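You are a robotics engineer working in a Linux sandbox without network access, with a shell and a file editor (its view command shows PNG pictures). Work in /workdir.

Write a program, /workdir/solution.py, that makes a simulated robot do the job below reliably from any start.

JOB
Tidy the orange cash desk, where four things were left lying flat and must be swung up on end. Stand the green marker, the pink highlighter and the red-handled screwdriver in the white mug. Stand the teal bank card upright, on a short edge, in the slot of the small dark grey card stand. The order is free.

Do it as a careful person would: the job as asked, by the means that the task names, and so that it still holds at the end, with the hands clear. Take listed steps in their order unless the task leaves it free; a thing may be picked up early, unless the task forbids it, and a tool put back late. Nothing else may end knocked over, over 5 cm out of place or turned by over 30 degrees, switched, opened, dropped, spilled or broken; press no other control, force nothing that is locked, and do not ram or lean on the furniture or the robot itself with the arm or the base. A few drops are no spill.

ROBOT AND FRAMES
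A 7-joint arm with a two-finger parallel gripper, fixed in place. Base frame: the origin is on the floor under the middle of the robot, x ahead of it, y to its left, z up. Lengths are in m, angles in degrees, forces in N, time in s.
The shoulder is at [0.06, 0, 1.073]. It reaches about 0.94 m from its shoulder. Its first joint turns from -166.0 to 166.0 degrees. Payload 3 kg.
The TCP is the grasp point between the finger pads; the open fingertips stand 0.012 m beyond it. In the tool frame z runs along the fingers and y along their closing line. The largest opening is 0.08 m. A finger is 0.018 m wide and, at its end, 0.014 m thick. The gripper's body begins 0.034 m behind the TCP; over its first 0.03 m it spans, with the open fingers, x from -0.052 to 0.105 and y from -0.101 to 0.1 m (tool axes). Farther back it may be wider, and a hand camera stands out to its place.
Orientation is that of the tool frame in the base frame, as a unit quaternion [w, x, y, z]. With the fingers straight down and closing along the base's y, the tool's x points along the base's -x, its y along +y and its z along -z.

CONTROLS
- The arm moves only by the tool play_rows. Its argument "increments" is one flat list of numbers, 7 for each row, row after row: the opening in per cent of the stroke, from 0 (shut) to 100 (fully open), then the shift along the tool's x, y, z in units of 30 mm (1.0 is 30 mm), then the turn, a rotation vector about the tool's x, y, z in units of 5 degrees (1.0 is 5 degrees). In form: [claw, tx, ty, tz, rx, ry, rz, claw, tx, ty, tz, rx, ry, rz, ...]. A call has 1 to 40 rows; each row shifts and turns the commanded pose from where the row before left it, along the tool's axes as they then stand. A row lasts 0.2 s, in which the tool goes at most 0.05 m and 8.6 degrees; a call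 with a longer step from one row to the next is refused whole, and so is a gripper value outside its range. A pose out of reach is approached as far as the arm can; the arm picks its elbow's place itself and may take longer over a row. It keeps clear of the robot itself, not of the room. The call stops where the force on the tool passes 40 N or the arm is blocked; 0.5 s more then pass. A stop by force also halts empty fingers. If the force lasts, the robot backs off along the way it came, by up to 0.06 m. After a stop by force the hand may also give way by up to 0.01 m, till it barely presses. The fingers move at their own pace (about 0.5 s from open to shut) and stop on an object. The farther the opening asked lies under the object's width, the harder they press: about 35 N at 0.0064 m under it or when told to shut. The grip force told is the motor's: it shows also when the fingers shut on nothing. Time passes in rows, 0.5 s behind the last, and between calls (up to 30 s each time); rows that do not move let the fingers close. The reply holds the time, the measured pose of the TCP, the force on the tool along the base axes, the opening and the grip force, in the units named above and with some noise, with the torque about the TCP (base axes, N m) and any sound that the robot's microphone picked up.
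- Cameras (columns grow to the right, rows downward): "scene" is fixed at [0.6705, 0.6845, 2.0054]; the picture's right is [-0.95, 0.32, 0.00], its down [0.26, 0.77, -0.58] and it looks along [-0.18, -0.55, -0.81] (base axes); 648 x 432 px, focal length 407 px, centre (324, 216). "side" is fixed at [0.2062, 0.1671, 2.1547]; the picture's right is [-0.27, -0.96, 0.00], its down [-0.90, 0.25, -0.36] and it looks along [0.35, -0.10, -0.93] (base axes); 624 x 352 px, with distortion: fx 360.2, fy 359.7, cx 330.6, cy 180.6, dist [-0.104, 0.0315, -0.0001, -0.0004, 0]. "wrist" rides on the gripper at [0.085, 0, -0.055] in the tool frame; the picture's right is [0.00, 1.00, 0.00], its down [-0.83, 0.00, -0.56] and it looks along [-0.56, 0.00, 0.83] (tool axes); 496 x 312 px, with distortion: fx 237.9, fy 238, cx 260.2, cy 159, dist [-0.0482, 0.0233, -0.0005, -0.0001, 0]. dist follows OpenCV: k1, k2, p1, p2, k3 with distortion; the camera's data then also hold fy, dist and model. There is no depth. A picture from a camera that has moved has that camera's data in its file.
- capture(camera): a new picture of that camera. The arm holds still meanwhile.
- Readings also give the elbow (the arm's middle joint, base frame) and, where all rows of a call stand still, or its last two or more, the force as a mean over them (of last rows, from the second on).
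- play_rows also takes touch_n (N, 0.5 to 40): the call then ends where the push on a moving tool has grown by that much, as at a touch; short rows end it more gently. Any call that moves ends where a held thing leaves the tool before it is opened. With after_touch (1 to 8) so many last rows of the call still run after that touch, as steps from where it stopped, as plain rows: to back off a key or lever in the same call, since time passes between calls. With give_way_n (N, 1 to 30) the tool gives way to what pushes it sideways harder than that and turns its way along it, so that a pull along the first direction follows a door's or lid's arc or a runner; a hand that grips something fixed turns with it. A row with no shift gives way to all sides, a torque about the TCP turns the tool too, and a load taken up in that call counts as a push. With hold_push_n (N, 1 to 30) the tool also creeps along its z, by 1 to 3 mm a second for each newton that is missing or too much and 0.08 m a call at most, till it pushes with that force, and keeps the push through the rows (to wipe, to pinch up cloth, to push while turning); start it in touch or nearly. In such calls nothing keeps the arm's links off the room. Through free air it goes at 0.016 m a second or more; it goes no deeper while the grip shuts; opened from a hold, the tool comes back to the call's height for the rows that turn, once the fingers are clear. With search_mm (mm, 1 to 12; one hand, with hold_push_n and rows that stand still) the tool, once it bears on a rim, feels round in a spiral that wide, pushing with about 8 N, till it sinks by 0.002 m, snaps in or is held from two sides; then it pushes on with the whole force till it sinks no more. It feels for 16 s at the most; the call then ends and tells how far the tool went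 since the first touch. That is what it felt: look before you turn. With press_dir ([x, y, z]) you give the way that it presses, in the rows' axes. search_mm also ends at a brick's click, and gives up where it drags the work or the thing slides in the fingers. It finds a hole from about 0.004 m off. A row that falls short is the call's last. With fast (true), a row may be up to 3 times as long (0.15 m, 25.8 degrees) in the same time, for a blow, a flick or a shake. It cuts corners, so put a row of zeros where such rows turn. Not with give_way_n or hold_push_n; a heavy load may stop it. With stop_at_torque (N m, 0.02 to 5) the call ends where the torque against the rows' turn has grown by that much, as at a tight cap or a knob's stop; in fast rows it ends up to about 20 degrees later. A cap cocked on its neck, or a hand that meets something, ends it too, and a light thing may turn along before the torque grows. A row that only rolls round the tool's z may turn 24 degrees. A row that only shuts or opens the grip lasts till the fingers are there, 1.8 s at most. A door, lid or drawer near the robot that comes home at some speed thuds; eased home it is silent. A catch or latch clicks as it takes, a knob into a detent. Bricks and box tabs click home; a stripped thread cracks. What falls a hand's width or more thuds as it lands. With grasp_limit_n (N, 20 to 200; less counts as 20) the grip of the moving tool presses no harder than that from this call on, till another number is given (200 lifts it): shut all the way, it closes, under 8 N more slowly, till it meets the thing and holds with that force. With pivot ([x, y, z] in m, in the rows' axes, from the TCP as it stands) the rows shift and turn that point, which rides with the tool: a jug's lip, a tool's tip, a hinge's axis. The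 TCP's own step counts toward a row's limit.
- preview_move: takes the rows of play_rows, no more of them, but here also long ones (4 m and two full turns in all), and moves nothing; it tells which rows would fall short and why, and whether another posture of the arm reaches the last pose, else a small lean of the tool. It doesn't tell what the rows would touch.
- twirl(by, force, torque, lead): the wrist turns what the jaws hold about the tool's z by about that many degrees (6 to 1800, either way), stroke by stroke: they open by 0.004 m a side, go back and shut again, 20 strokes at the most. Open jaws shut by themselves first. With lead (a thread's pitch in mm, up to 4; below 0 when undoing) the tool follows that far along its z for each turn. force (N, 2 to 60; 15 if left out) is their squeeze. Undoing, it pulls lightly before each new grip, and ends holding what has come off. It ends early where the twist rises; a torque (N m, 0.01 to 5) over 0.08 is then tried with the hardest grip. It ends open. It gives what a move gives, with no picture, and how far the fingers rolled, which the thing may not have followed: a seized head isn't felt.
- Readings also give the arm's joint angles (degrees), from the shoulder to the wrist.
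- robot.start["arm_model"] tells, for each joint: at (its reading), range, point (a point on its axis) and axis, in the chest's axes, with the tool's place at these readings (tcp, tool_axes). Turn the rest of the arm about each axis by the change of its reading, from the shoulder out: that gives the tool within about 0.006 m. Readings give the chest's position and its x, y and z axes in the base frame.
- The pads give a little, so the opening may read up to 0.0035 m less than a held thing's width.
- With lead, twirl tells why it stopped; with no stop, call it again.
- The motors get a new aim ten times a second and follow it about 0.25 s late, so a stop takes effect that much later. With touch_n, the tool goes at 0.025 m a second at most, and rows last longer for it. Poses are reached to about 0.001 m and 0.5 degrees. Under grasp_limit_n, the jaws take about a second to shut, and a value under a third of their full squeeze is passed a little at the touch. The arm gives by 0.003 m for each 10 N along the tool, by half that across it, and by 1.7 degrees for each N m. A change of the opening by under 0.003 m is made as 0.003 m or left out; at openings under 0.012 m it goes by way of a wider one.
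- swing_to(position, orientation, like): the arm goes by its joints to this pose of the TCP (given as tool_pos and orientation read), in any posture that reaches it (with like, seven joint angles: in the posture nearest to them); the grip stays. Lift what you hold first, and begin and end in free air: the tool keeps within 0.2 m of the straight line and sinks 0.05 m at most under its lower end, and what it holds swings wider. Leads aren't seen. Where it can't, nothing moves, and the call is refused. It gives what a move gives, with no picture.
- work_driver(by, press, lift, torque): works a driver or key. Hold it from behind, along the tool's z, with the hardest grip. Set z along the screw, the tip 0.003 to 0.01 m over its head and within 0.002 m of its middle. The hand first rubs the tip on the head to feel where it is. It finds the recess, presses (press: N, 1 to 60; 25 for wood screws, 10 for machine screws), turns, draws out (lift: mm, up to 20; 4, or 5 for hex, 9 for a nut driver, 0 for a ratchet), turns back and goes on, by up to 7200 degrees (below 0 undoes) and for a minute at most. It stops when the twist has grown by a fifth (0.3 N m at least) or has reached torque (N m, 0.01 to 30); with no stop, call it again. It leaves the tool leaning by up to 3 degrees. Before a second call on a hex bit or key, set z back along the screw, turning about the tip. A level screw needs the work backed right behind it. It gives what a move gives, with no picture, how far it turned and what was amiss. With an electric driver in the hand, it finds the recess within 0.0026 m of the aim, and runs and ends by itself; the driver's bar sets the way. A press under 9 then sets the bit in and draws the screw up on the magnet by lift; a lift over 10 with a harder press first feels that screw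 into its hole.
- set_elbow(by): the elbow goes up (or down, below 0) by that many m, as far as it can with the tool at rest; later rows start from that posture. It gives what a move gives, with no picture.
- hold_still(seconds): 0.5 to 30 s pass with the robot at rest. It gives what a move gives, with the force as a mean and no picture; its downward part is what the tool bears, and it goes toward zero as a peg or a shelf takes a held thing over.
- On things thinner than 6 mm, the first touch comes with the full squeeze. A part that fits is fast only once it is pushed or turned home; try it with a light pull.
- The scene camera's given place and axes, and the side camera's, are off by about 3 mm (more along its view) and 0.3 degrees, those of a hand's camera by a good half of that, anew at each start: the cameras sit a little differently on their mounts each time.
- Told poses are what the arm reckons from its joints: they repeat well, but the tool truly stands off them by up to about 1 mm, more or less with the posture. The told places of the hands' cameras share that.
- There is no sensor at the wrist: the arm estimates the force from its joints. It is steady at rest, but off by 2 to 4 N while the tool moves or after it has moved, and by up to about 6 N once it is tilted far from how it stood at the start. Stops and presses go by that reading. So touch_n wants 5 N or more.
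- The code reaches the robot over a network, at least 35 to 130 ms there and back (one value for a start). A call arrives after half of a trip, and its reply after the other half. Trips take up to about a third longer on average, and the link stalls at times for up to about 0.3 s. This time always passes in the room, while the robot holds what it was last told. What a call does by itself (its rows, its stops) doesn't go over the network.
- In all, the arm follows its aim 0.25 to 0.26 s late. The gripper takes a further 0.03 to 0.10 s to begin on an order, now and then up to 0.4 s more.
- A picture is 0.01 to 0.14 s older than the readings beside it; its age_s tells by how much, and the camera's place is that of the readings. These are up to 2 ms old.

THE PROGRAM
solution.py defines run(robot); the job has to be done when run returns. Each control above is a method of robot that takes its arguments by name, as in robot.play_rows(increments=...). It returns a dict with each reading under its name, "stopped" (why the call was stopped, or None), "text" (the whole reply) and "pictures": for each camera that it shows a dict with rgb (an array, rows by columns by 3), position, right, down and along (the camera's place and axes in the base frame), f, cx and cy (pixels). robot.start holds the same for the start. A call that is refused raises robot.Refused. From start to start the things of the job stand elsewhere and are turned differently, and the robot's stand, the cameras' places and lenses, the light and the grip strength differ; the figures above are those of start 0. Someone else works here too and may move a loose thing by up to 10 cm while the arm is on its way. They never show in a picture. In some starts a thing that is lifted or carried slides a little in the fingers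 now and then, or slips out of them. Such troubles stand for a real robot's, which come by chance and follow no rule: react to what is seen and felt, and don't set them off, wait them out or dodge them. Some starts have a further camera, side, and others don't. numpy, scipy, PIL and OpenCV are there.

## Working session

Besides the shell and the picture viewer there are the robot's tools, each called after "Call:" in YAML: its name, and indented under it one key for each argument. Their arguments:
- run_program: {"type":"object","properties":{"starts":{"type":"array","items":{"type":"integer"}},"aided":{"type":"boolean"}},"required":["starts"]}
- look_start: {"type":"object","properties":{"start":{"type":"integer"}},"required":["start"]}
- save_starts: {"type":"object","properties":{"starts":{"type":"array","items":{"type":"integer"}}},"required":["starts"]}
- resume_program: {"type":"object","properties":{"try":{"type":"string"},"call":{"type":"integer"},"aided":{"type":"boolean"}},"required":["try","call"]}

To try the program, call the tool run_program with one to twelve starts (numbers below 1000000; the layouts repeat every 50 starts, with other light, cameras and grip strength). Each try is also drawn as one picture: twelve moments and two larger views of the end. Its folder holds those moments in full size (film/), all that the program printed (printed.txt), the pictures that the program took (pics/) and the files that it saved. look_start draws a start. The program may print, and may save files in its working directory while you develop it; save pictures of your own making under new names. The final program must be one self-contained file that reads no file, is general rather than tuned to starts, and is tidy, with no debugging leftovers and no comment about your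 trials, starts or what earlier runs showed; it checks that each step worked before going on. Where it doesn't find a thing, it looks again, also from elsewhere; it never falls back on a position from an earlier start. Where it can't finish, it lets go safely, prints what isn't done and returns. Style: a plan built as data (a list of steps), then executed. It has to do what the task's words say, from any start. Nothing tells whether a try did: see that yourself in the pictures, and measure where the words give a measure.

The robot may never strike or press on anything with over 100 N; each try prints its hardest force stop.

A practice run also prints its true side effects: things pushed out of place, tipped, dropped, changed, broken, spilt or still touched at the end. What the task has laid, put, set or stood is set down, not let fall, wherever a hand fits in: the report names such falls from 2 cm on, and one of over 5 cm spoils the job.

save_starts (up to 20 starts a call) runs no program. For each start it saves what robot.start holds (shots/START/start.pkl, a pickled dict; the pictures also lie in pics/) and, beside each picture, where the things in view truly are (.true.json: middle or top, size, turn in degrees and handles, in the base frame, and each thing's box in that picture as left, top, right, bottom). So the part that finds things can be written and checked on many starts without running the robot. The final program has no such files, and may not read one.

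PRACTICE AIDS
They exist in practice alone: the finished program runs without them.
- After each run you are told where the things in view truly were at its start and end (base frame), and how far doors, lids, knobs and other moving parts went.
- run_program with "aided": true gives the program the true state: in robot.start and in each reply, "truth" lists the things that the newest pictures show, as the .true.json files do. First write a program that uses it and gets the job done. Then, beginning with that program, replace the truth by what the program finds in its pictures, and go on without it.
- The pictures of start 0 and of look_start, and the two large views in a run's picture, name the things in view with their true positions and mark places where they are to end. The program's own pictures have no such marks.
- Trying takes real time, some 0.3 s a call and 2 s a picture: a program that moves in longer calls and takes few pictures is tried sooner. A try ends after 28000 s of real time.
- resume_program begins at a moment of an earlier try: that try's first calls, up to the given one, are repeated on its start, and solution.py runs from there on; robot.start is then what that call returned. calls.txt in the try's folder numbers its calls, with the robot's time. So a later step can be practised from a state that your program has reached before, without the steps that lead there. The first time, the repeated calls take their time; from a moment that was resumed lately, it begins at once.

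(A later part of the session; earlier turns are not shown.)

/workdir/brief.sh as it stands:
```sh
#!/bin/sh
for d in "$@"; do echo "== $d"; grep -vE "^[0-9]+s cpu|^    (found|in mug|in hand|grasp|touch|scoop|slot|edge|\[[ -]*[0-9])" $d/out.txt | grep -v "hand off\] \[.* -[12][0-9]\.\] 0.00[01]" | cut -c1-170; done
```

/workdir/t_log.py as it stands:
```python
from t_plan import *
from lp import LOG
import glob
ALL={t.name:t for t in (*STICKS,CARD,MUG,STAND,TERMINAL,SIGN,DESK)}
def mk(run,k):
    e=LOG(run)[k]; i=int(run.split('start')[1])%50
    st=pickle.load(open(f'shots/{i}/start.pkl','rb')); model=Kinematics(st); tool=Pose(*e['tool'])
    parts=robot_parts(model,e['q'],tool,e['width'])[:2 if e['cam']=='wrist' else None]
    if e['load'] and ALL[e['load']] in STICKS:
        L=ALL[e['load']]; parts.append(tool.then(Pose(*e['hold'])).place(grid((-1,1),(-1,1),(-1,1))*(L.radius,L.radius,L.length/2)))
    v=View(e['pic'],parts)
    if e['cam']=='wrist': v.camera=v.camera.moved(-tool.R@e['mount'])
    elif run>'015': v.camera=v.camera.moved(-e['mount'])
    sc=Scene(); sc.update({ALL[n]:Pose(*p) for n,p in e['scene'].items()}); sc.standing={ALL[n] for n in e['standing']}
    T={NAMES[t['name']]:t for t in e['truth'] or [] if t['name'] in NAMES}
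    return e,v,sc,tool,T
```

Call:
run_program:
  starts: [117,119,120,123,124,126,128,129,133,139]
  aided: true

```text
start 117: the program ran to its end; ended at 499 s after 362 calls; force stops 0; side effects: none; picture: runs/048_start117/film.png
truly, at the start (base frame, m): marker pen middle [0.449, 0.297, 1.119], turned -22.0 degrees; mug middle [0.658, 0.276, 1.157], turned 32.0 degrees; highlighter middle [0.825, 0.198, 1.118], turned -101.0 degrees; cross screwdriver middle [0.609, 0.145, 1.117], turned -90.0 degrees; bank card middle [0.437, 0.385, 1.11], turned -90.0 degrees; payment card stand first well top [0.5, -0.105, 1.122], turned -90.0 degrees; card terminal clear key middle [0.447, 0.071, 1.153], slid to -0.0 (shut 0.0, open 0.003); card terminal seven key middle [0.473, 0.071, 1.153], slid to -0.0 (shut 0.0, open 0.003); card terminal zero key middle [0.447, 0.045, 1.153], slid to -0.0 (shut 0.0, open 0.003); card terminal four key middle [0.499, 0.071, 1.153], slid to -0.0 (shut 0.0, open 0.003); card terminal eight key middle [0.473, 0.045, 1.153], slid to -0.0 (shut 0.0, open 0.003); card terminal enter key middle [0.447, 0.019, 1.153], slid to -0.0 (shut 0.0, open 0.003); card terminal one key middle [0.525, 0.071, 1.153], slid to -0.0 (shut 0.0, open 0.003); card terminal five key middle [0.499, 0.045, 1.153], slid to -0.0 (shut 0.0, open 0.003); card terminal nine key middle [0.473, 0.019, 1.153], slid to -0.0 (shut 0.0, open 0.003); card terminal two key middle [0.525, 0.045, 1.153], slid to -0.0 (shut 0.0, open 0.003)
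truly, at the end (base frame, m): marker pen middle [0.649, 0.246, 1.184], turned 75.0 degrees; mug middle [0.658, 0.276, 1.157], turned 32.0 degrees; highlighter middle [0.642, 0.289, 1.178], turned 98.0 degrees; cross screwdriver middle [0.62, 0.254, 1.188], turned 137.0 degrees; bank card middle [0.498, -0.104, 1.165], turned 90.0 degrees; payment card stand first well top [0.5, -0.104, 1.122], turned -90.0 degrees; card terminal one key middle [0.525, 0.071, 1.153], slid to -0.0 (shut 0.0, open 0.003); card terminal four key middle [0.499, 0.071, 1.153], slid to -0.0 (shut 0.0, open 0.003); card terminal two key middle [0.525, 0.045, 1.153], slid to -0.0 (shut 0.0, open 0.003); card terminal seven key middle [0.473, 0.071, 1.153], slid to -0.0 (shut 0.0, open 0.003); card terminal five key middle [0.499, 0.045, 1.153], slid to -0.0 (shut 0.0, open 0.003); card terminal middle [0.53, 0.045, 1.141], turned -90.0 degrees; card terminal three key middle [0.525, 0.019, 1.153], slid to -0.0 (shut 0.0, open 0.003); card terminal clear key middle [0.447, 0.071, 1.153], slid to -0.0 (shut 0.0, open 0.003); card terminal eight key middle [0.473, 0.045, 1.153], slid to -0.0 (shut 0.0, open 0.003); card terminal six key middle [0.499, 0.019, 1.153], slid to -0.0 (shut 0.0, open 0.003)
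truly, parts that move: card terminal clear key slides from 0 (shut) to 3 (open) mm: -0 at the start, -0 to -0 on the way, -0 at the end; card terminal seven key slides from 0 (shut) to 3 (open) mm: -0 at the start, -0 to -0 on the way, -0 at the end; card terminal zero key slides from 0 (shut) to 3 (open) mm: -0 at the start, -0 to -0 on the way, -0 at the end; card terminal four key slides from 0 (shut) to 3 (open) mm: -0 at the start, -0 to -0 on the way, -0 at the end; card terminal eight key slides from 0 (shut) to 3 (open) mm: -0 at the start, -0 to -0 on the way, -0 at the end; card terminal enter key slides from 0 (shut) to 3 (open) mm: -0 at the start, -0 to -0 on the way, -0 at the end; card terminal one key slides from 0 (shut) to 3 (open) mm: -0 at the start, -0 to -0 on the way, -0 at the end; card terminal five key slides from 0 (shut) to 3 (open) mm: -0 at the start, -0 to -0 on the way, -0 at the end

start 119: the program ran to its end; ended at 375 s after 246 calls; force stops 0; side effects: none; picture: runs/048_start119/film.png
truly, at the start (base frame, m): marker pen middle [0.463, 0.28, 1.119], turned -74.0 degrees; mug middle [0.499, 0.563, 1.157], turned -88.0 degrees; highlighter middle [0.698, 0.398, 1.118], turned -118.0 degrees; cross screwdriver middle [0.609, 0.195, 1.117], turned -90.0 degrees; bank card middle [0.437, 0.435, 1.11], turned -90.0 degrees; payment card stand first well top [0.5, -0.055, 1.122], turned -90.0 degrees; card terminal enter key middle [0.447, 0.069, 1.153], slid to -0.0 (shut 0.0, open 0.003); card terminal zero key middle [0.447, 0.095, 1.153], slid to -0.0 (shut 0.0, open 0.003); card terminal nine key middle [0.473, 0.069, 1.153], slid to -0.0 (shut 0.0, open 0.003); card terminal clear key middle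 [0.447, 0.121, 1.153], slid to -0.0 (shut 0.0, open 0.003); card terminal eight key middle [0.473, 0.095, 1.153], slid to -0.0 (shut 0.0, open 0.003); card terminal seven key middle [0.473, 0.121, 1.153], slid to -0.0 (shut 0.0, open 0.003); card terminal six key middle [0.499, 0.069, 1.153], slid to -0.0 (shut 0.0, open 0.003); card terminal five key middle [0.499, 0.095, 1.153], slid to -0.0 (shut 0.0, open 0.003); card terminal four key middle [0.499, 0.121, 1.153], slid to -0.0 (shut 0.0, open 0.003); card terminal three key middle [0.525, 0.069, 1.153], slid to -0.0 (shut 0.0, open 0.003)
truly, at the end (base frame, m): marker pen middle [0.521, 0.579, 1.185], turned 171.0 degrees; mug middle [0.499, 0.563, 1.157], turned -88.0 degrees; highlighter middle [0.492, 0.603, 1.178], turned 108.0 degrees; cross screwdriver middle [0.478, 0.569, 1.187], turned 129.0 degrees; bank card middle [0.498, -0.055, 1.165], turned 90.0 degrees; payment card stand first well top [0.5, -0.056, 1.122], turned -90.0 degrees
truly, parts that move: card terminal enter key slides from 0 (shut) to 3 (open) mm: -0 at the start, -0 to -0 on the way, -0 at the end; card terminal zero key slides from 0 (shut) to 3 (open) mm: -0 at the start, -0 to -0 on the way, -0 at the end; card terminal nine key slides from 0 (shut) to 3 (open) mm: -0 at the start, -0 to -0 on the way, -0 at the end; card terminal clear key slides from 0 (shut) to 3 (open) mm: -0 at the start, -0 to -0 on the way, -0 at the end; card terminal eight key slides from 0 (shut) to 3 (open) mm: -0 at the start, -0 to -0 on the way, -0 at the end; card terminal seven key slides from 0 (shut) to 3 (open) mm: -0 at the start, -0 to -0 on the way, -0 at the end; card terminal six key slides from 0 (shut) to 3 (open) mm: -0 at the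 start, -0 to -0 on the way, -0 at the end; card terminal five key slides from 0 (shut) to 3 (open) mm: -0 at the start, -0 to -0 on the way, -0 at the end

start 120: the program ran to its end; ended at 373 s after 263 calls; force stops 0; side effects: none; picture: runs/048_start120/film.png
truly, at the start (base frame, m): marker pen middle [0.494, 0.291, 1.119], turned 158.0 degrees; mug middle [0.795, 0.317, 1.157], turned -162.0 degrees; highlighter middle [0.655, 0.305, 1.118], turned -31.0 degrees; cross screwdriver middle [0.609, 0.145, 1.117], turned -90.0 degrees; bank card middle [0.437, 0.385, 1.11], turned -90.0 degrees; payment card stand first well top [0.5, -0.105, 1.122], turned -90.0 degrees; card terminal clear key middle [0.447, 0.071, 1.153], slid to -0.0 (shut 0.0, open 0.003); card terminal zero key middle [0.447, 0.045, 1.153], slid to -0.0 (shut 0.0, open 0.003); card terminal seven key middle [0.473, 0.071, 1.153], slid to -0.0 (shut 0.0, open 0.003); card terminal enter key middle [0.447, 0.019, 1.153], slid to -0.0 (shut 0.0, open 0.003); card terminal eight key middle [0.473, 0.045, 1.153], slid to -0.0 (shut 0.0, open 0.003)
truly, at the end (base frame, m): marker pen middle [0.802, 0.345, 1.184], turned -63.0 degrees; mug middle [0.795, 0.317, 1.157], turned -162.0 degrees; highlighter middle [0.832, 0.31, 1.178], turned 151.0 degrees; cross screwdriver middle [0.791, 0.308, 1.188], turned 145.0 degrees; bank card middle [0.5, -0.105, 1.165], turned 90.0 degrees; payment card stand first well top [0.5, -0.106, 1.122], turned -90.0 degrees; card terminal one key middle [0.525, 0.071, 1.153], slid to -0.0 (shut 0.0, open 0.003); card terminal two key middle [0.525, 0.045, 1.153], slid to -0.0 (shut 0.0, open 0.003); card terminal four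 key middle [0.499, 0.071, 1.153], slid to -0.0 (shut 0.0, open 0.003); card terminal middle [0.53, 0.045, 1.141], turned -90.0 degrees; card terminal three key middle [0.525, 0.019, 1.153], slid to -0.0 (shut 0.0, open 0.003); card terminal five key middle [0.499, 0.045, 1.153], slid to -0.0 (shut 0.0, open 0.003); card terminal seven key middle [0.473, 0.071, 1.153], slid to -0.0 (shut 0.0, open 0.003); card terminal six key middle [0.499, 0.019, 1.153], slid to -0.0 (shut 0.0, open 0.003); card terminal eight key middle [0.473, 0.045, 1.153], slid to -0.0 (shut 0.0, open 0.003); card terminal clear key middle [0.447, 0.071, 1.153], slid to -0.0 (shut 0.0, open 0.003)
truly, parts that move: card terminal clear key slides from 0 (shut) to 3 (open) mm: -0 at the start, -0 to -0 on the way, -0 at the end; card terminal zero key slides from 0 (shut) to 3 (open) mm: -0 at the start, -0 to -0 on the way, -0 at the end; card terminal seven key slides from 0 (shut) to 3 (open) mm: -0 at the start, -0 to -0 on the way, -0 at the end; card terminal enter key slides from 0 (shut) to 3 (open) mm: -0 at the start, -0 to -0 on the way, -0 at the end; card terminal eight key slides from 0 (shut) to 3 (open) mm: -0 at the start, -0 to -0 on the way, -0 at the end; card terminal four key slides from 0 (shut) to 3 (open) mm: -0 at the start, -0 to -0 on the way, -0 at the end; card terminal one key slides from 0 (shut) to 3 (open) mm: -0 at the start, -0 to -0 on the way, -0 at the end; card terminal five key slides from 0 (shut) to 3 (open) mm: -0 at the start, -0 to -0 on the way, -0 at the end

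start 123: the program ran to its end; ended at 710 s after 539 calls; force stops 0; side effects: bench driver cross on the floor; picture: runs/048_start123/film.png
truly, at the start (base frame, m): marker pen middle [0.683, 0.3, 1.119], turned 0.0 degrees; mug middle [0.799, 0.437, 1.157], turned 153.0 degrees; highlighter middle [0.722, 0.2, 1.118], turned -173.0 degrees; cross screwdriver middle [0.659, 0.095, 1.117], turned -90.0 degrees; bank card middle [0.487, 0.335, 1.11], turned -90.0 degrees; payment card stand first well top [0.55, -0.155, 1.122], turned -90.0 degrees; card terminal clear key middle [0.497, 0.021, 1.153], slid to -0.0 (shut 0.0, open 0.003); card terminal seven key middle [0.523, 0.021, 1.153], slid to -0.0 (shut 0.0, open 0.003); card terminal zero key middle [0.497, -0.005, 1.153], slid to -0.0 (shut 0.0, open 0.003); card terminal four key middle [0.549, 0.021, 1.153], slid to -0.0 (shut 0.0, open 0.003); card terminal eight key middle [0.523, -0.005, 1.153], slid to -0.0 (shut 0.0, open 0.003); card terminal one key middle [0.575, 0.021, 1.153], slid to -0.0 (shut 0.0, open 0.003); card terminal enter key middle [0.497, -0.031, 1.153], slid to -0.0 (shut 0.0, open 0.003); card terminal five key middle [0.549, -0.005, 1.153], slid to -0.0 (shut 0.0, open 0.003); card terminal nine key middle [0.523, -0.031, 1.153], slid to -0.0 (shut 0.0, open 0.003); card terminal two key middle [0.575, -0.005, 1.153], slid to -0.0 (shut 0.0, open 0.003)
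truly, at the end (base frame, m): marker pen middle [0.832, 0.414, 1.185], turned 132.0 degrees; mug middle [0.799, 0.437, 1.157], turned 153.0 degrees; highlighter middle [0.815, 0.452, 1.178], turned 101.0 degrees; bank card middle [0.548, -0.158, 1.165], turned 90.0 degrees; payment card stand first well top [0.55, -0.159, 1.122], turned -90.0 degrees
truly, parts that move: card terminal clear key slides from 0 (shut) to 3 (open) mm: -0 at the start, -0 to -0 on the way, -0 at the end; card terminal seven key slides from 0 (shut) to 3 (open) mm: -0 at the start, -0 to -0 on the way, -0 at the end; card terminal zero key slides from 0 (shut) to 3 (open) mm: -0 at the start, -0 to -0 on the way, -0 at the end; card terminal four key slides from 0 (shut) to 3 (open) mm: -0 at the start, -0 to -0 on the way, -0 at the end; card terminal eight key slides from 0 (shut) to 3 (open) mm: -0 at the start, -0 to -0 on the way, -0 at the end; card terminal one key slides from 0 (shut) to 3 (open) mm: -0 at the start, -0 to -0 on the way, -0 at the end; card terminal enter key slides from 0 (shut) to 3 (open) mm: -0 at the start, -0 to -0 on the way, -0 at the end; card terminal five key slides from 0 (shut) to 3 (open) mm: -0 at the start, -0 to -0 on the way, -0 at the end

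start 124: the program ran to its end; ended at 392 s after 256 calls; force stops 0; side effects: none; picture: runs/048_start124/film.png
truly, at the start (base frame, m): marker pen middle [0.407, -0.162, 1.119], turned 48.0 degrees; mug middle [0.865, -0.163, 1.157], turned -49.0 degrees; highlighter middle [0.57, -0.255, 1.118], turned 114.0 degrees; cross screwdriver middle [0.462, -0.328, 1.117], turned -135.0 degrees; bank card middle [0.511, -0.037, 1.11], turned -135.0 degrees; payment card stand first well top [0.209, -0.428, 1.122], turned -135.0 degrees; card terminal zero key middle [0.277, -0.284, 1.153], slid to -0.0 (shut 0.0, open 0.003); card terminal clear key middle [0.296, -0.266, 1.153], slid to -0.0 (shut 0.0, open 0.003); card terminal enter key middle [0.259, -0.303, 1.153], slid to -0.0 (shut 0.0, open 0.003); card terminal eight key middle [0.296, -0.303, 1.153], slid to -0.0 (shut 0.0, open 0.003); card terminal seven key middle [0.314, -0.284, 1.153], slid to -0.0 (shut 0.0, open 0.003); card terminal nine key middle [0.277, -0.321, 1.153], slid to -0.0 (shut 0.0, open 0.003); card terminal five key middle [0.314, -0.321, 1.153], slid to -0.0 (shut 0.0, open 0.003); card terminal four key middle [0.332, -0.303, 1.153], slid to -0.0 (shut 0.0, open 0.003); card terminal six key middle [0.296, -0.339, 1.153], slid to -0.0 (shut 0.0, open 0.003); card terminal two key middle [0.332, -0.339, 1.153], slid to -0.0 (shut 0.0, open 0.003)
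truly, at the end (base frame, m): marker pen middle [0.866, -0.134, 1.184], turned -18.0 degrees; mug middle [0.864, -0.163, 1.157], turned -49.0 degrees; highlighter middle [0.859, -0.172, 1.178], turned 94.0 degrees; cross screwdriver middle [0.847, -0.145, 1.176], turned 68.0 degrees; bank card middle [0.208, -0.428, 1.165], turned 45.0 degrees; payment card stand first well top [0.207, -0.429, 1.122], turned -135.0 degrees; card terminal one key middle [0.351, -0.321, 1.153], slid to -0.0 (shut 0.0, open 0.003)
truly, parts that move: card terminal zero key slides from 0 (shut) to 3 (open) mm: -0 at the start, -0 to -0 on the way, -0 at the end; card terminal clear key slides from 0 (shut) to 3 (open) mm: -0 at the start, -0 to -0 on the way, -0 at the end; card terminal enter key slides from 0 (shut) to 3 (open) mm: -0 at the start, -0 to -0 on the way, -0 at the end; card terminal eight key slides from 0 (shut) to 3 (open) mm: -0 at the start, -0 to -0 on the way, -0 at the end; card terminal seven key slides from 0 (shut) to 3 (open) mm: -0 at the start, -0 to -0 on the way, -0 at the end; card terminal nine key slides from 0 (shut) to 3 (open) mm: -0 at the start, -0 to -0 on the way, -0 at the end; card terminal five key slides from 0 (shut) to 3 (open) mm: -0 at the start, -0 to -0 on the way, -0 at the end; card terminal four key slides from 0 (shut) to 3 (open) mm: -0 at the start, -0 to -0 on the way, -0 at the end

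start 126: the program ran to its end; ended at 369 s after 247 calls; force stops 0; side effects: none; picture: runs/048_start126/film.png
truly, at the start (base frame, m): marker pen middle [0.413, 0.293, 1.119], turned -169.0 degrees; mug middle [0.706, 0.579, 1.157], turned 85.0 degrees; highlighter middle [0.779, 0.301, 1.118], turned -163.0 degrees; cross screwdriver middle [0.559, 0.195, 1.117], turned -90.0 degrees; bank card middle [0.387, 0.435, 1.11], turned -90.0 degrees; payment card stand first well top [0.45, -0.055, 1.122], turned -90.0 degrees; card terminal zero key middle [0.397, 0.095, 1.153], slid to -0.0 (shut 0.0, open 0.003); card terminal clear key middle [0.397, 0.121, 1.153], slid to -0.0 (shut 0.0, open 0.003); card terminal enter key middle [0.397, 0.069, 1.153], slid to -0.0 (shut 0.0, open 0.003); card terminal eight key middle [0.423, 0.095, 1.153], slid to -0.0 (shut 0.0, open 0.003); card terminal seven key middle [0.423, 0.121, 1.153], slid to -0.0 (shut 0.0, open 0.003); card terminal nine key middle [0.423, 0.069, 1.153], slid to -0.0 (shut 0.0, open 0.003); card terminal five key middle [0.449, 0.095, 1.153], slid to -0.0 (shut 0.0, open 0.003); card terminal four key middle [0.449, 0.121, 1.153], slid to -0.0 (shut 0.0, open 0.003); card terminal six key middle [0.449, 0.069, 1.153], slid to -0.0 (shut 0.0, open 0.003); card terminal two key middle [0.475, 0.095, 1.153], slid to -0.0 (shut 0.0, open 0.003)
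truly, at the end (base frame, m): marker pen middle [0.691, 0.582, 1.185], turned -56.0 degrees; mug middle [0.706, 0.579, 1.157], turned 85.0 degrees; highlighter middle [0.726, 0.553, 1.178], turned -25.0 degrees; cross screwdriver middle [0.694, 0.537, 1.188], turned 148.0 degrees; bank card middle [0.448, -0.054, 1.165], turned 90.0 degrees; payment card stand first well top [0.45, -0.053, 1.122], turned -90.0 degrees; card terminal one key middle [0.475, 0.121, 1.153], slid to -0.0 (shut 0.0, open 0.003); card terminal four key middle [0.449, 0.121, 1.153], slid to -0.0 (shut 0.0, open 0.003)
truly, parts that move: card terminal zero key slides from 0 (shut) to 3 (open) mm: -0 at the start, -0 to -0 on the way, -0 at the end; card terminal clear key slides from 0 (shut) to 3 (open) mm: -0 at the start, -0 to -0 on the way, -0 at the end; card terminal enter key slides from 0 (shut) to 3 (open) mm: -0 at the start, -0 to -0 on the way, -0 at the end; card terminal eight key slides from 0 (shut) to 3 (open) mm: -0 at the start, -0 to -0 on the way, -0 at the end; card terminal seven key slides from 0 (shut) to 3 (open) mm: -0 at the start, -0 to -0 on the way, -0 at the end; card terminal nine key slides from 0 (shut) to 3 (open) mm: -0 at the start, -0 to -0 on the way, -0 at the end; card terminal five key slides from 0 (shut) to 3 (open) mm: -0 at the start, -0 to -0 on the way, -0 at the end; card terminal four key slides from 0 (shut) to 3 (open) mm: -0 at the start, -0 to -0 on the way, -0 at the end

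start 128: the program ran to its end; ended at 383 s after 267 calls; force stops 0; side effects: none; picture: runs/048_start128/film.png
truly, at the start (base frame, m): marker pen middle [0.446, 0.228, 1.119], turned 137.0 degrees; mug middle [0.622, 0.238, 1.157], turned 9.0 degrees; highlighter middle [0.528, 0.413, 1.118], turned 2.0 degrees; cross screwdriver middle [0.609, 0.095, 1.117], turned -90.0 degrees; bank card middle [0.437, 0.335, 1.11], turned -90.0 degrees; payment card stand first well top [0.5, -0.155, 1.122], turned -90.0 degrees; card terminal clear key middle [0.447, 0.021, 1.153], slid to -0.0 (shut 0.0, open 0.003); card terminal seven key middle [0.473, 0.021, 1.153], slid to -0.0 (shut 0.0, open 0.003); card terminal zero key middle [0.447, -0.005, 1.153], slid to -0.0 (shut 0.0, open 0.003); card terminal eight key middle [0.473, -0.005, 1.153], slid to -0.0 (shut 0.0, open 0.003); card terminal four key middle [0.499, 0.021, 1.153], slid to -0.0 (shut 0.0, open 0.003); card terminal enter key middle [0.447, -0.031, 1.153], slid to -0.0 (shut 0.0, open 0.003); card terminal five key middle [0.499, -0.005, 1.153], slid to -0.0 (shut 0.0, open 0.003); card terminal nine key middle [0.473, -0.031, 1.153], slid to -0.0 (shut 0.0, open 0.003); card terminal one key middle [0.525, 0.021, 1.153], slid to -0.0 (shut 0.0, open 0.003); card terminal six key middle [0.499, -0.031, 1.153], slid to -0.0 (shut 0.0, open 0.003)
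truly, at the end (base frame, m): marker pen middle [0.617, 0.217, 1.184], turned 93.0 degrees; mug middle [0.622, 0.238, 1.157], turned 9.0 degrees; highlighter middle [0.607, 0.258, 1.178], turned -101.0 degrees; cross screwdriver middle [0.578, 0.235, 1.188], turned 90.0 degrees; bank card middle [0.498, -0.157, 1.165], turned 90.0 degrees; payment card stand first well top [0.5, -0.158, 1.122], turned -90.0 degrees; card terminal one key middle [0.525, 0.021, 1.153], slid to -0.0 (shut 0.0, open 0.003); card terminal four key middle [0.499, 0.021, 1.153], slid to -0.0 (shut 0.0, open 0.003); card terminal two key middle [0.525, -0.005, 1.153], slid to -0.0 (shut 0.0, open 0.003); card terminal seven key middle [0.473, 0.021, 1.153], slid to -0.0 (shut 0.0, open 0.003); card terminal five key middle [0.499, -0.005, 1.153], slid to -0.0 (shut 0.0, open 0.003); card terminal clear key middle [0.447, 0.021, 1.153], slid to -0.0 (shut 0.0, open 0.003); card terminal middle [0.53, -0.005, 1.141], turned -90.0 degrees; card terminal eight key middle [0.473, -0.005, 1.153], slid to -0.0 (shut 0.0, open 0.003); card terminal three key middle [0.525, -0.031, 1.153], slid to -0.0 (shut 0.0, open 0.003); card terminal six key middle [0.499, -0.031, 1.153], slid to -0.0 (shut 0.0, open 0.003)
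truly, parts that move: card terminal clear key slides from 0 (shut) to 3 (open) mm: -0 at the start, -0 to -0 on the way, -0 at the end; card terminal seven key slides from 0 (shut) to 3 (open) mm: -0 at the start, -0 to -0 on the way, -0 at the end; card terminal zero key slides from 0 (shut) to 3 (open) mm: -0 at the start, -0 to -0 on the way, -0 at the end; card terminal eight key slides from 0 (shut) to 3 (open) mm: -0 at the start, -0 to -0 on the way, -0 at the end; card terminal four key slides from 0 (shut) to 3 (open) mm: -0 at the start, -0 to -0 on the way, -0 at the end; card terminal enter key slides from 0 (shut) to 3 (open) mm: -0 at the start, -0 to -0 on the way, -0 at the end; card terminal five key slides from 0 (shut) to 3 (open) mm: -0 at the start, -0 to -0 on the way, -0 at the end; card terminal nine key slides from 0 (shut) to 3 (open) mm: -0 at the start, -0 to -0 on the way, -0 at the end

start 129: the program ran to its end; ended at 402 s after 281 calls; force stops 0; side effects: none; picture: runs/048_start129/film.png
truly, at the start (base frame, m): marker pen middle [0.409, 0.166, 1.119], turned -73.0 degrees; mug middle [0.668, 0.311, 1.157], turned 112.0 degrees; highlighter middle [0.504, 0.178, 1.118], turned -123.0 degrees; cross screwdriver middle [0.559, 0.095, 1.117], turned -90.0 degrees; bank card middle [0.387, 0.335, 1.11], turned -90.0 degrees; payment card stand first well top [0.45, -0.155, 1.122], turned -90.0 degrees; card terminal clear key middle [0.397, 0.021, 1.153], slid to -0.0 (shut 0.0, open 0.003); card terminal seven key middle [0.423, 0.021, 1.153], slid to -0.0 (shut 0.0, open 0.003); card terminal four key middle [0.449, 0.021, 1.153], slid to -0.0 (shut 0.0, open 0.003); card terminal one key middle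 [0.475, 0.021, 1.153], slid to -0.0 (shut 0.0, open 0.003); card terminal zero key middle [0.397, -0.005, 1.153], slid to -0.0 (shut 0.0, open 0.003); card terminal eight key middle [0.423, -0.005, 1.153], slid to -0.0 (shut 0.0, open 0.003); card terminal five key middle [0.449, -0.005, 1.153], slid to -0.0 (shut 0.0, open 0.003); card terminal two key middle [0.475, -0.005, 1.153], slid to -0.0 (shut 0.0, open 0.003); card terminal enter key middle [0.397, -0.031, 1.153], slid to -0.0 (shut 0.0, open 0.003); card terminal nine key middle [0.423, -0.031, 1.153], slid to -0.0 (shut 0.0, open 0.003)
truly, at the end (base frame, m): marker pen middle [0.675, 0.319, 1.185], turned -74.0 degrees; mug middle [0.669, 0.311, 1.157], turned 111.0 degrees; highlighter middle [0.692, 0.279, 1.178], turned -43.0 degrees; cross screwdriver middle [0.65, 0.289, 1.188], turned 104.0 degrees; bank card middle [0.452, -0.154, 1.165], turned 90.0 degrees; payment card stand first well top [0.45, -0.153, 1.122], turned -90.0 degrees; card terminal one key middle [0.475, 0.021, 1.153], slid to -0.0 (shut 0.0, open 0.003); card terminal four key middle [0.449, 0.021, 1.153], slid to -0.0 (shut 0.0, open 0.003); card terminal seven key middle [0.423, 0.021, 1.153], slid to -0.0 (shut 0.0, open 0.003); card terminal two key middle [0.475, -0.005, 1.153], slid to -0.0 (shut 0.0, open 0.003); card terminal clear key middle [0.397, 0.021, 1.153], slid to -0.0 (shut 0.0, open 0.003); card terminal five key middle [0.449, -0.005, 1.153], slid to -0.0 (shut 0.0, open 0.003); card terminal middle [0.48, -0.005, 1.141], turned -90.0 degrees; card terminal eight key middle [0.423, -0.005, 1.153], slid to -0.0 (shut 0.0, open 0.003); card terminal zero key middle [0.397, -0.005, 1.153], slid to -0.0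 (shut 0.0, open 0.003); card terminal three key middle [0.475, -0.031, 1.153], slid to -0.0 (shut 0.0, open 0.003)
truly, parts that move: card terminal clear key slides from 0 (shut) to 3 (open) mm: -0 at the start, -0 to -0 on the way, -0 at the end; card terminal seven key slides from 0 (shut) to 3 (open) mm: -0 at the start, -0 to -0 on the way, -0 at the end; card terminal four key slides from 0 (shut) to 3 (open) mm: -0 at the start, -0 to -0 on the way, -0 at the end; card terminal one key slides from 0 (shut) to 3 (open) mm: -0 at the start, -0 to -0 on the way, -0 at the end; card terminal zero key slides from 0 (shut) to 3 (open) mm: -0 at the start, -0 to -0 on the way, -0 at the end; card terminal eight key slides from 0 (shut) to 3 (open) mm: -0 at the start, -0 to -0 on the way, -0 at the end; card terminal five key slides from 0 (shut) to 3 (open) mm: -0 at the start, -0 to -0 on the way, -0 at the end; card terminal two key slides from 0 (shut) to 3 (open) mm: -0 at the start, -0 to -0 on the way, -0 at the end

start 133: the program ran to its end; ended at 434 s after 294 calls; force stops 0; side effects: none; picture: runs/048_start133/film.png
truly, at the start (base frame, m): marker pen middle [0.595, 0.34, 1.119], turned -89.0 degrees; mug middle [0.783, 0.54, 1.157], turned 69.0 degrees; highlighter middle [0.696, 0.408, 1.118], turned -94.0 degrees; cross screwdriver middle [0.659, 0.145, 1.117], turned -90.0 degrees; bank card middle [0.487, 0.385, 1.11], turned -90.0 degrees; payment card stand first well top [0.55, -0.105, 1.122], turned -90.0 degrees; card terminal enter key middle [0.497, 0.019, 1.153], slid to -0.0 (shut 0.0, open 0.003); card terminal zero key middle [0.497, 0.045, 1.153], slid to -0.0 (shut 0.0, open 0.003); card terminal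 nine key middle [0.523, 0.019, 1.153], slid to -0.0 (shut 0.0, open 0.003); card terminal clear key middle [0.497, 0.071, 1.153], slid to -0.0 (shut 0.0, open 0.003); card terminal eight key middle [0.523, 0.045, 1.153], slid to -0.0 (shut 0.0, open 0.003); card terminal seven key middle [0.523, 0.071, 1.153], slid to -0.0 (shut 0.0, open 0.003); card terminal six key middle [0.549, 0.019, 1.153], slid to -0.0 (shut 0.0, open 0.003); card terminal five key middle [0.549, 0.045, 1.153], slid to -0.0 (shut 0.0, open 0.003); card terminal four key middle [0.549, 0.071, 1.153], slid to -0.0 (shut 0.0, open 0.003); card terminal three key middle [0.575, 0.019, 1.153], slid to -0.0 (shut 0.0, open 0.003)
truly, at the end (base frame, m): marker pen middle [0.788, 0.506, 1.185], turned 122.0 degrees; mug middle [0.783, 0.54, 1.157], turned 69.0 degrees; highlighter middle [0.765, 0.543, 1.178], turned 128.0 degrees; cross screwdriver middle [0.75, 0.515, 1.188], turned 111.0 degrees; payment card stand first well top [0.55, -0.108, 1.122], turned -90.0 degrees; card terminal one key middle [0.575, 0.071, 1.153], slid to -0.0 (shut 0.0, open 0.003)
truly, parts that move: card terminal enter key slides from 0 (shut) to 3 (open) mm: -0 at the start, -0 to -0 on the way, -0 at the end; card terminal zero key slides from 0 (shut) to 3 (open) mm: -0 at the start, -0 to -0 on the way, -0 at the end; card terminal nine key slides from 0 (shut) to 3 (open) mm: -0 at the start, -0 to -0 on the way, -0 at the end; card terminal clear key slides from 0 (shut) to 3 (open) mm: -0 at the start, -0 to -0 on the way, -0 at the end; card terminal eight key slides from 0 (shut) to 3 (open) mm: -0 at the start, -0 to -0 on the way, -0 at the end; card terminal seven key slides from 0 (shut) to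 3 (open) mm: -0 at the start, -0 to -0 on the way, -0 at the end; card terminal six key slides from 0 (shut) to 3 (open) mm: -0 at the start, -0 to -0 on the way, -0 at the end; card terminal five key slides from 0 (shut) to 3 (open) mm: -0 at the start, -0 to -0 on the way, -0 at the end

start 139: the program ran to its end; ended at 382 s after 248 calls; force stops 0; side effects: none; picture: runs/048_start139/film.png
truly, at the start (base frame, m): marker pen middle [0.498, 0.266, 1.119], turned -170.0 degrees; mug middle [0.729, 0.547, 1.157], turned -115.0 degrees; highlighter middle [0.632, 0.225, 1.118], turned 46.0 degrees; cross screwdriver middle [0.609, 0.145, 1.117], turned -90.0 degrees; bank card middle [0.437, 0.385, 1.11], turned -90.0 degrees; payment card stand first well top [0.5, -0.105, 1.122], turned -90.0 degrees; card terminal clear key middle [0.447, 0.071, 1.153], slid to -0.0 (shut 0.0, open 0.003); card terminal zero key middle [0.447, 0.045, 1.153], slid to -0.0 (shut 0.0, open 0.003); card terminal enter key middle [0.447, 0.019, 1.153], slid to -0.0 (shut 0.0, open 0.003); card terminal seven key middle [0.473, 0.071, 1.153], slid to -0.0 (shut 0.0, open 0.003); card terminal eight key middle [0.473, 0.045, 1.153], slid to -0.0 (shut 0.0, open 0.003); card terminal nine key middle [0.473, 0.019, 1.153], slid to -0.0 (shut 0.0, open 0.003); card terminal four key middle [0.499, 0.071, 1.153], slid to -0.0 (shut 0.0, open 0.003); card terminal five key middle [0.499, 0.045, 1.153], slid to -0.0 (shut 0.0, open 0.003); card terminal six key middle [0.499, 0.019, 1.153], slid to -0.0 (shut 0.0, open 0.003); card terminal one key middle [0.525, 0.071, 1.153], slid to -0.0 (shut 0.0, open 0.003)
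truly, at the end (base frame, m): marker pen middle [0.744, 0.543, 1.185], turned 106.0 degrees; mug middle [0.729, 0.547, 1.157], turned -115.0 degrees; highlighter middle [0.725, 0.584, 1.178], turned -74.0 degrees; cross screwdriver middle [0.713, 0.555, 1.188], turned 113.0 degrees; bank card middle [0.498, -0.106, 1.165], turned 90.0 degrees; payment card stand first well top [0.5, -0.107, 1.122], turned -90.0 degrees
truly, parts that move: card terminal clear key slides from 0 (shut) to 3 (open) mm: -0 at the start, -0 to -0 on the way, -0 at the end; card terminal zero key slides from 0 (shut) to 3 (open) mm: -0 at the start, -0 to -0 on the way, -0 at the end; card terminal enter key slides from 0 (shut) to 3 (open) mm: -0 at the start, -0 to -0 on the way, -0 at the end; card terminal seven key slides from 0 (shut) to 3 (open) mm: -0 at the start, -0 to -0 on the way, -0 at the end; card terminal eight key slides from 0 (shut) to 3 (open) mm: -0 at the start, -0 to -0 on the way, -0 at the end; card terminal nine key slides from 0 (shut) to 3 (open) mm: -0 at the start, -0 to -0 on the way, -0 at the end; card terminal four key slides from 0 (shut) to 3 (open) mm: -0 at the start, -0 to -0 on the way, -0 at the end; card terminal five key slides from 0 (shut) to 3 (open) mm: -0 at the start, -0 to -0 on the way, -0 at the end
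```

```bash
cd /workdir && ./brief.sh runs/048_start* | grep -v "NOT in mug" | cut -c1-165 | awk '!s[$0]++ || /All four/'; sed -n '/pick_up red/,/cannot see/p' runs/048_start123/out.txt | head -40 | cut -c1-170; grep END runs/048_start133/out.txt; python3 t_lean2.py 048 048
```

```text
== runs/048_start117
    [stop] play_rows stopped in row 8: the held thing left the tool; the commanded pose is now the measured one [0.8159, 0.1469, 1.1858] [1.1, 1.5, 0.6] 69.4
pink highlighter, pick_up: the pink highlighter slipped out of the fingers
    [truly moved] pink highlighter [0.823, 0.183, 1.119] [0.766, 0.151, 1.118] pick_up pink 26
pink highlighter, pick_up: the pink highlighter is no longer where it was
   [HOLD CHANGED] pink before err [-3  1  3] after err [13 -4 13] 5.0
    [in hand off] [-16.   0.  -9.] 0.016 pic 39
    [in hand off] [-15.   0.  -9.] 0.016 pic 41
    [in hand off] [-16.  -0.  -9.] 0.016 pic 43
pink highlighter, stand_in_mug: the pink highlighter met something on its way into the mug
    [stop] play_rows stopped in row 5: the held thing left the tool; the commanded pose is now the measured one [0.5484, 0.4659, 1.2884] [1.4, 0.5, -1.1] 149.1
    [sound] heard: thud 149.1
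while backing out: the move was cut short (stopped in row 5: the held thing left the tool; the commanded pose is now the measured one)
    [in hand off] [-9.  1.  1.] 0.016 pic 55
    [in hand off] [-8.  1.  3.] 0.016 pic 57
   [HOLD CHANGED] pink before err [-1  3  8] after err [ 4 -2  2] 1.0
    [stop] play_rows stopped in row 5: the held thing left the tool; the commanded pose is now the measured one [0.4061, 0.3154, 1.1571] [2.3, 1.6, 1.8] 241.4
green marker, pick_up: the hand could not back out (stopped in row 5: the held thing left the tool; the commanded pose is now the measured one)
All four things stand where they should.
END 498.8 [('green', [1.116, 1.252], 104), ('cool', [1.11, 1.205], 0), ('pink', [1.116, 1.24], 87), ('red', [1.116, 1.26], 7), ('teal', [1.122, 1.208], 1), ('dark', 
== runs/048_start119
All four things stand where they should.
END 375.1 [('green', [1.116, 1.254], 93), ('cool', [1.11, 1.205], 0), ('pink', [1.116, 1.24], 94), ('red', [1.115, 1.258], 14), ('teal', [1.122, 1.208], 2), ('dark',
== runs/048_start120
    [stop] play_rows stopped in row 6: the held thing left the tool; the commanded pose is now the measured one [0.539, 0.271, 1.1658] [0.3, -0.9, -1.9] 119.5
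green marker, pick_up: the green marker slipped out of the fingers
All four things stand where they should.
END 372.5 [('green', [1.116, 1.253], 94), ('cool', [1.11, 1.205], 0), ('pink', [1.116, 1.24], 88), ('red', [1.116, 1.26], 8), ('teal', [1.122, 1.208], 0), ('dark', [
== runs/048_start123
   [HOLD CHANGED] pink before err [0 0 1] after err [ 3  1 -1] 0.0
    [stop] play_rows stopped in row 4: the held thing left the tool; the commanded pose is now the measured one [0.6798, 0.179, 1.2427] [0.1, -0.6, 2.4] 213.1
    [sound] heard: thud, thud 213.1
red-handled screwdriver, stand_in_mug: the move was cut short (stopped in row 4: the held thing left the tool; the commanded pose is now the measured one)
    [sound] heard: thud, thud 216.2
red-handled screwdriver, locate: cannot see the red-handled screwdriver
    [other posture] [3.0, 27.0, 27.9, 36.3, -58.2, 102.8, -96.3] [  30.   25.  -27.   40.  -28.   95. -101.]
    [refused] swing_to [13.9, -2.3, 10.0, 64.6, -9.8, 100.2, -130.4] [31.3, 10.0, 4.8, 61.6, -32.1, 74.5, -166.2]
Not done: red-handled screwdriver
END 710.2 [('green', [1.117, 1.253], 90), ('cool', [1.11, 1.205], 0), ('pink', [1.116, 1.24], 87), ('red', [-0.002, 0.017], 90), ('teal', [1.122, 1.207], 4), ('dark'
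== runs/048_start124
   [HOLD CHANGED] red before err [0 0 3] after err [ 0  0 -1] 7.0
All four things stand where they should.
END 391.8 [('green', [1.117, 1.252], 90), ('cool', [1.11, 1.205], 0), ('pink', [1.116, 1.24], 84), ('red', [1.112, 1.24], 34), ('teal', [1.122, 1.208], 0), ('dark', 
== runs/048_start126
    [other posture] [3.3, -55.0, -27.8, 134.0, 11.0, 79.7, -9.5] [ 28. -69. -37. 134. -10.  79.  10.]
All four things stand where they should.
END 368.8 [('green', [1.116, 1.253], 93), ('cool', [1.11, 1.205], 0), ('pink', [1.117, 1.24], 89), ('red', [1.116, 1.26], 6), ('teal', [1.122, 1.208], 2), ('dark', [
== runs/048_start128
teal bank card, slide_over_edge: the teal bank card is no longer where it was
All four things stand where they should.
END 382.9 [('green', [1.117, 1.252], 90), ('cool', [1.11, 1.205], 0), ('pink', [1.116, 1.24], 83), ('red', [1.116, 1.26], 8), ('teal', [1.122, 1.207], 4), ('dark', [
== runs/048_start129
    [truly moved] pink highlighter [0.504, 0.178, 1.118] [0.594, 0.217, 1.119] pick_up pink 14
pink highlighter, pick_up: the pink highlighter was moved
   [HOLD CHANGED] pink before err [-2 -5  1] after err [1 2 7] 6.0
    [in hand off] [-8.  1. -1.] 0.0161 pic 28
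    [in hand off] [-7. -0. -2.] 0.0161 pic 30
    [in hand off] [-7.  0. -1.] 0.0161 pic 32
    [refused] swing_to [23.2, 4.2, -23.4, 88.3, 54.8, 82.6, 95.8] [19.6, 28.7, -20.8, 42.4, 43.7, 107.5, 93.0]
    [refused] swing_to [-0.2, -45.6, -13.4, 124.4, -2.4, 70.8, 70.7] [6.0, -66.0, -20.8, 141.6, 3.5, 52.4, 69.5]
All four things stand where they should.
END 401.8 [('green', [1.116, 1.253], 96), ('cool', [1.11, 1.205], 0), ('pink', [1.116, 1.24], 97), ('red', [1.116, 1.26], 8), ('teal', [1.122, 1.207], 4), ('dark', [
== runs/048_start133
    [truly moved] pink highlighter [0.696, 0.408, 1.118] [0.641, 0.367, 1.118] pick_up pink 14
    [truly moved] pink highlighter [0.638, 0.365, 1.118] [0.67, 0.239, 1.118] set_down  24
    [in hand off] [-0.  7.  1.] 0.0156 pic 53
All four things stand where they should.
END 433.9 [('green', [1.117, 1.253], 90), ('cool', [1.11, 1.205], 0), ('pink', [1.116, 1.24], 82), ('red', [1.116, 1.26], 7), ('teal', [1.122, 1.208], 2), ('dark', [
== runs/048_start139
All four things stand where they should.
END 382.0 [('green', [1.116, 1.253], 95), ('cool', [1.11, 1.205], 0), ('pink', [1.117, 1.24], 90), ('red', [1.116, 1.259], 9), ('teal', [1.122, 1.208], 1), ('dark', 
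189s cpu43 p53 pick_up red
    grasp tilt -1.0 width 0.0129
207s cpu45 p56 stand_in_mug red
    [stop] play_rows stopped in row 4: the held thing left the tool; the commanded pose is now the measured one [0.6798, 0.179, 1.2427] [0.1, -0.6, 2.4] 213.1
    [sound] heard: thud, thud 213.1
red-handled screwdriver, stand_in_mug: the move was cut short (stopped in row 4: the held thing left the tool; the commanded pose is now the measured one)
213s cpu47 p58 locate red
    [sound] heard: thud, thud 216.2
    found white mug [0.386 0.218 0.   ] err [2 0 0]
    in mug pink err [ 2 -1 -1] lean 8.0 [1.116, 1.24]
    in mug green err [ 2  0 -2] lean 9.0 [1.117, 1.253]
   NOT in mug red [-0.002, 0.017]
red-handled screwdriver, locate: cannot see the red-handled screwdriver
END 433.9 [('green', [1.117, 1.253], 90), ('cool', [1.11, 1.205], 0), ('pink', [1.116, 1.24], 82), ('red', [1.116, 1.26], 7), ('teal', [1.122, 1.208], 2), ('dark', [1.11, 1.152], 0)]
048_start117 lean 6 tip [18.  0.] z1 mugerr [-0.  2.] true held [25.  3.] 6 1.116 after [26.  2.] 7 end 7 tool z [-95. -31.] y [-32.  95.]
048_start119 lean 6 tip [18. -2.] z-0 mugerr [-2. -2.] true held [26. -1.] 6 1.116 after [23. -3.] 14 end 14 tool z [-100.    0.] y [  0. 100.]
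048_start120 lean 6 tip [17. -0.] z2 mugerr [-1.  0.] true held [24.  1.] 7 1.116 after [26. -1.] 8 end 8 tool z [-97. -22.] y [ 23. -97.]
048_start124 lean 6 tip [19.  1.] z-1 mugerr [-2. -3.] true held [24. -1.] 12 1.116 after [ 7. -1.] 34 end 34 tool z [-98.  -1.] y [ -1. 100.]
048_start126 lean 6 tip [19. -1.] z2 mugerr [ 1. -0.] true held [24.  1.] 6 1.116 after [26. -1.] 6 end 6 tool z [-98.  19.] y [19. 98.]
048_start128 lean 7 tip [16.  0.] z3 mugerr [-1.  2.] true held [25.  4.] 7 1.116 after [26.  3.] 8 end 8 tool z [-100.   -6.] y [ -6. 100.]
048_start129 lean 6 tip [18. -1.] z3 mugerr [-0.  0.] true held [25. -1.] 7 1.116 after [26. -0.] 8 end 8 tool z [-100.    4.] y [  4. 100.]
048_start133 lean 6 tip [18.  1.] z2 mugerr [1. 3.] true held [25.  1.] 7 1.116 after [28.  0.] 7 end 7 tool z [-99.  -8.] y [ -8. 100.]
048_start139 lean 5 tip [18. -2.] z1 mugerr [-2.  1.] true held [25. -2.] 6 1.116 after [25. -2.] 9 end 9 tool z [-99.   8.] y [  8. 100.]
```

View /workdir/runs/048_start123/film.png

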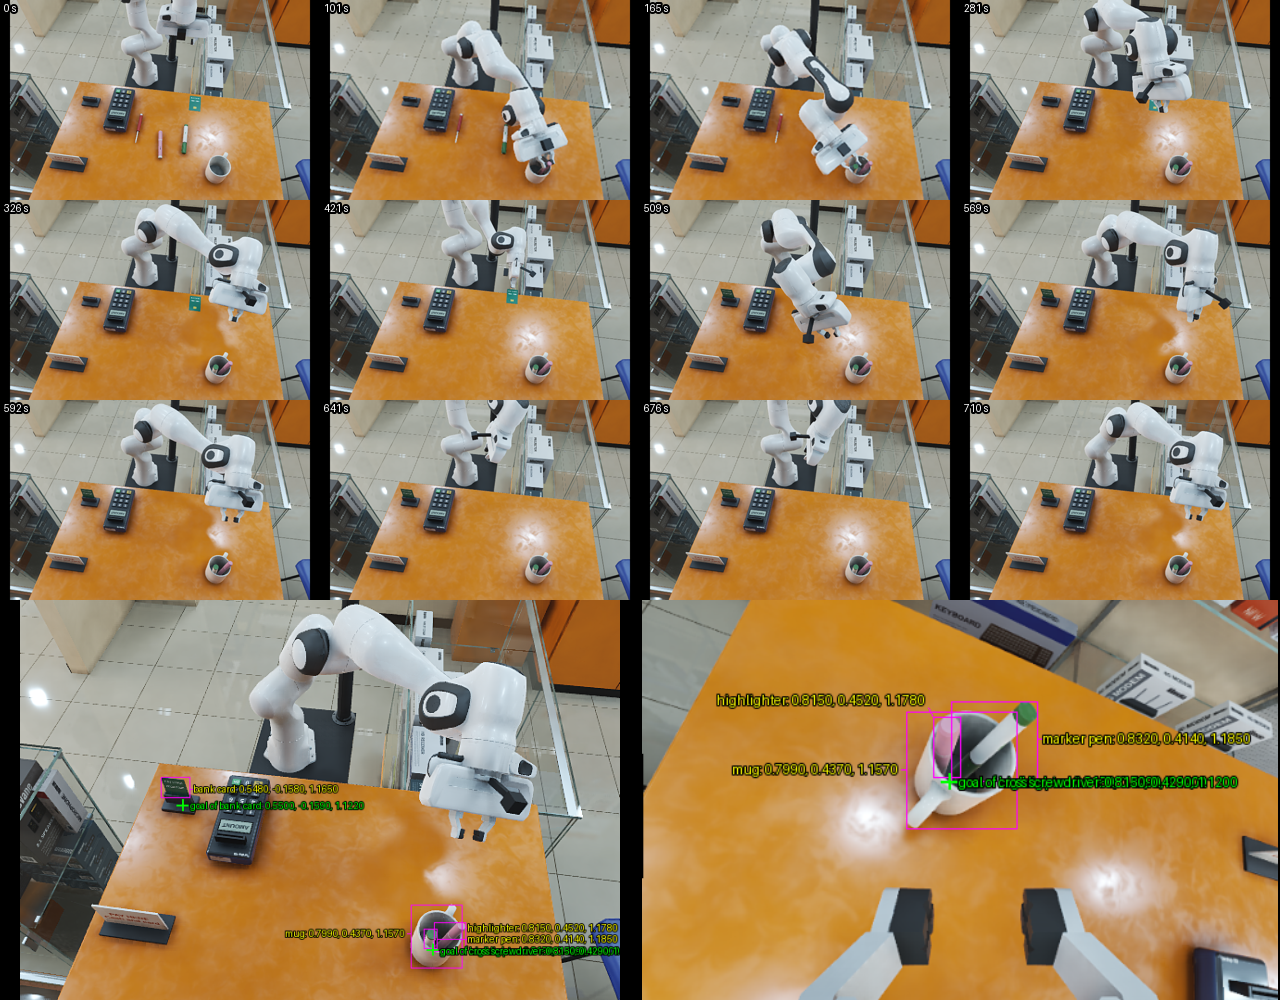

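```bash
cd /workdir && ls && wc -l src/*.py && cat build.sh
```

```text
base.py
brief.sh
build.sh
camlib.py
case72.pkl
cases
core.py
core_old.py
deskf.py
devrake.py
devtruth.py
devwrap.py
e1.py
e2.py
e3.py
e4.py
e5.py
e6.py
e7.py
edit.py
exp1.py
exp2.py
exp3.py
kin.py
lib.py
lp.py
mont.py
pics
runs
shots
solution.py
src
src_bak1
src_bak2
src_bak3
src_bak4
start0
summ.py
t_72.py
t_bias.py
t_c8.py
t_cal.py
t_card.py
t_col.py
t_d8.py
t_edge.py
t_far.py
t_fing.py
t_hand.py
t_hand2.py
t_handle.py
t_handle2.py
t_im3.py
t_inmug.py
t_inmug2.py
t_lean.py
t_lean2.py
t_log.py
t_mc.py
t_mc2.py
t_mc3.py
t_mc4.py
t_mc5.py
t_mc6.py
t_mc7.py
t_mc8.py
t_mug.py
t_mv.py
t_over.py
t_p17.py
t_p6.py
t_plan.py
t_plan2.py
t_s8.py
t_slip.py
t_spike.py
t_term.py
t_vis.py
t_vis2.py
t_x.py
v
  140 src/a_geometry.py
  107 src/b_kinematics.py
  295 src/c_things.py
  245 src/d_arm.py
  400 src/e_vision.py
  180 src/f_sticks.py
  202 src/g_card.py
  334 src/h_job.py
 1903 total
#!/bin/sh
cd /workdir
cat src/[a-h]_*.py > core.py
if [ "$1" = final ]; then cp core.py solution.py; else cat core.py devtruth.py devwrap.py > solution.py; fi
python3 -m pyflakes core.py 2>/dev/null; python3 -c "import core"; wc -l core.py
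```

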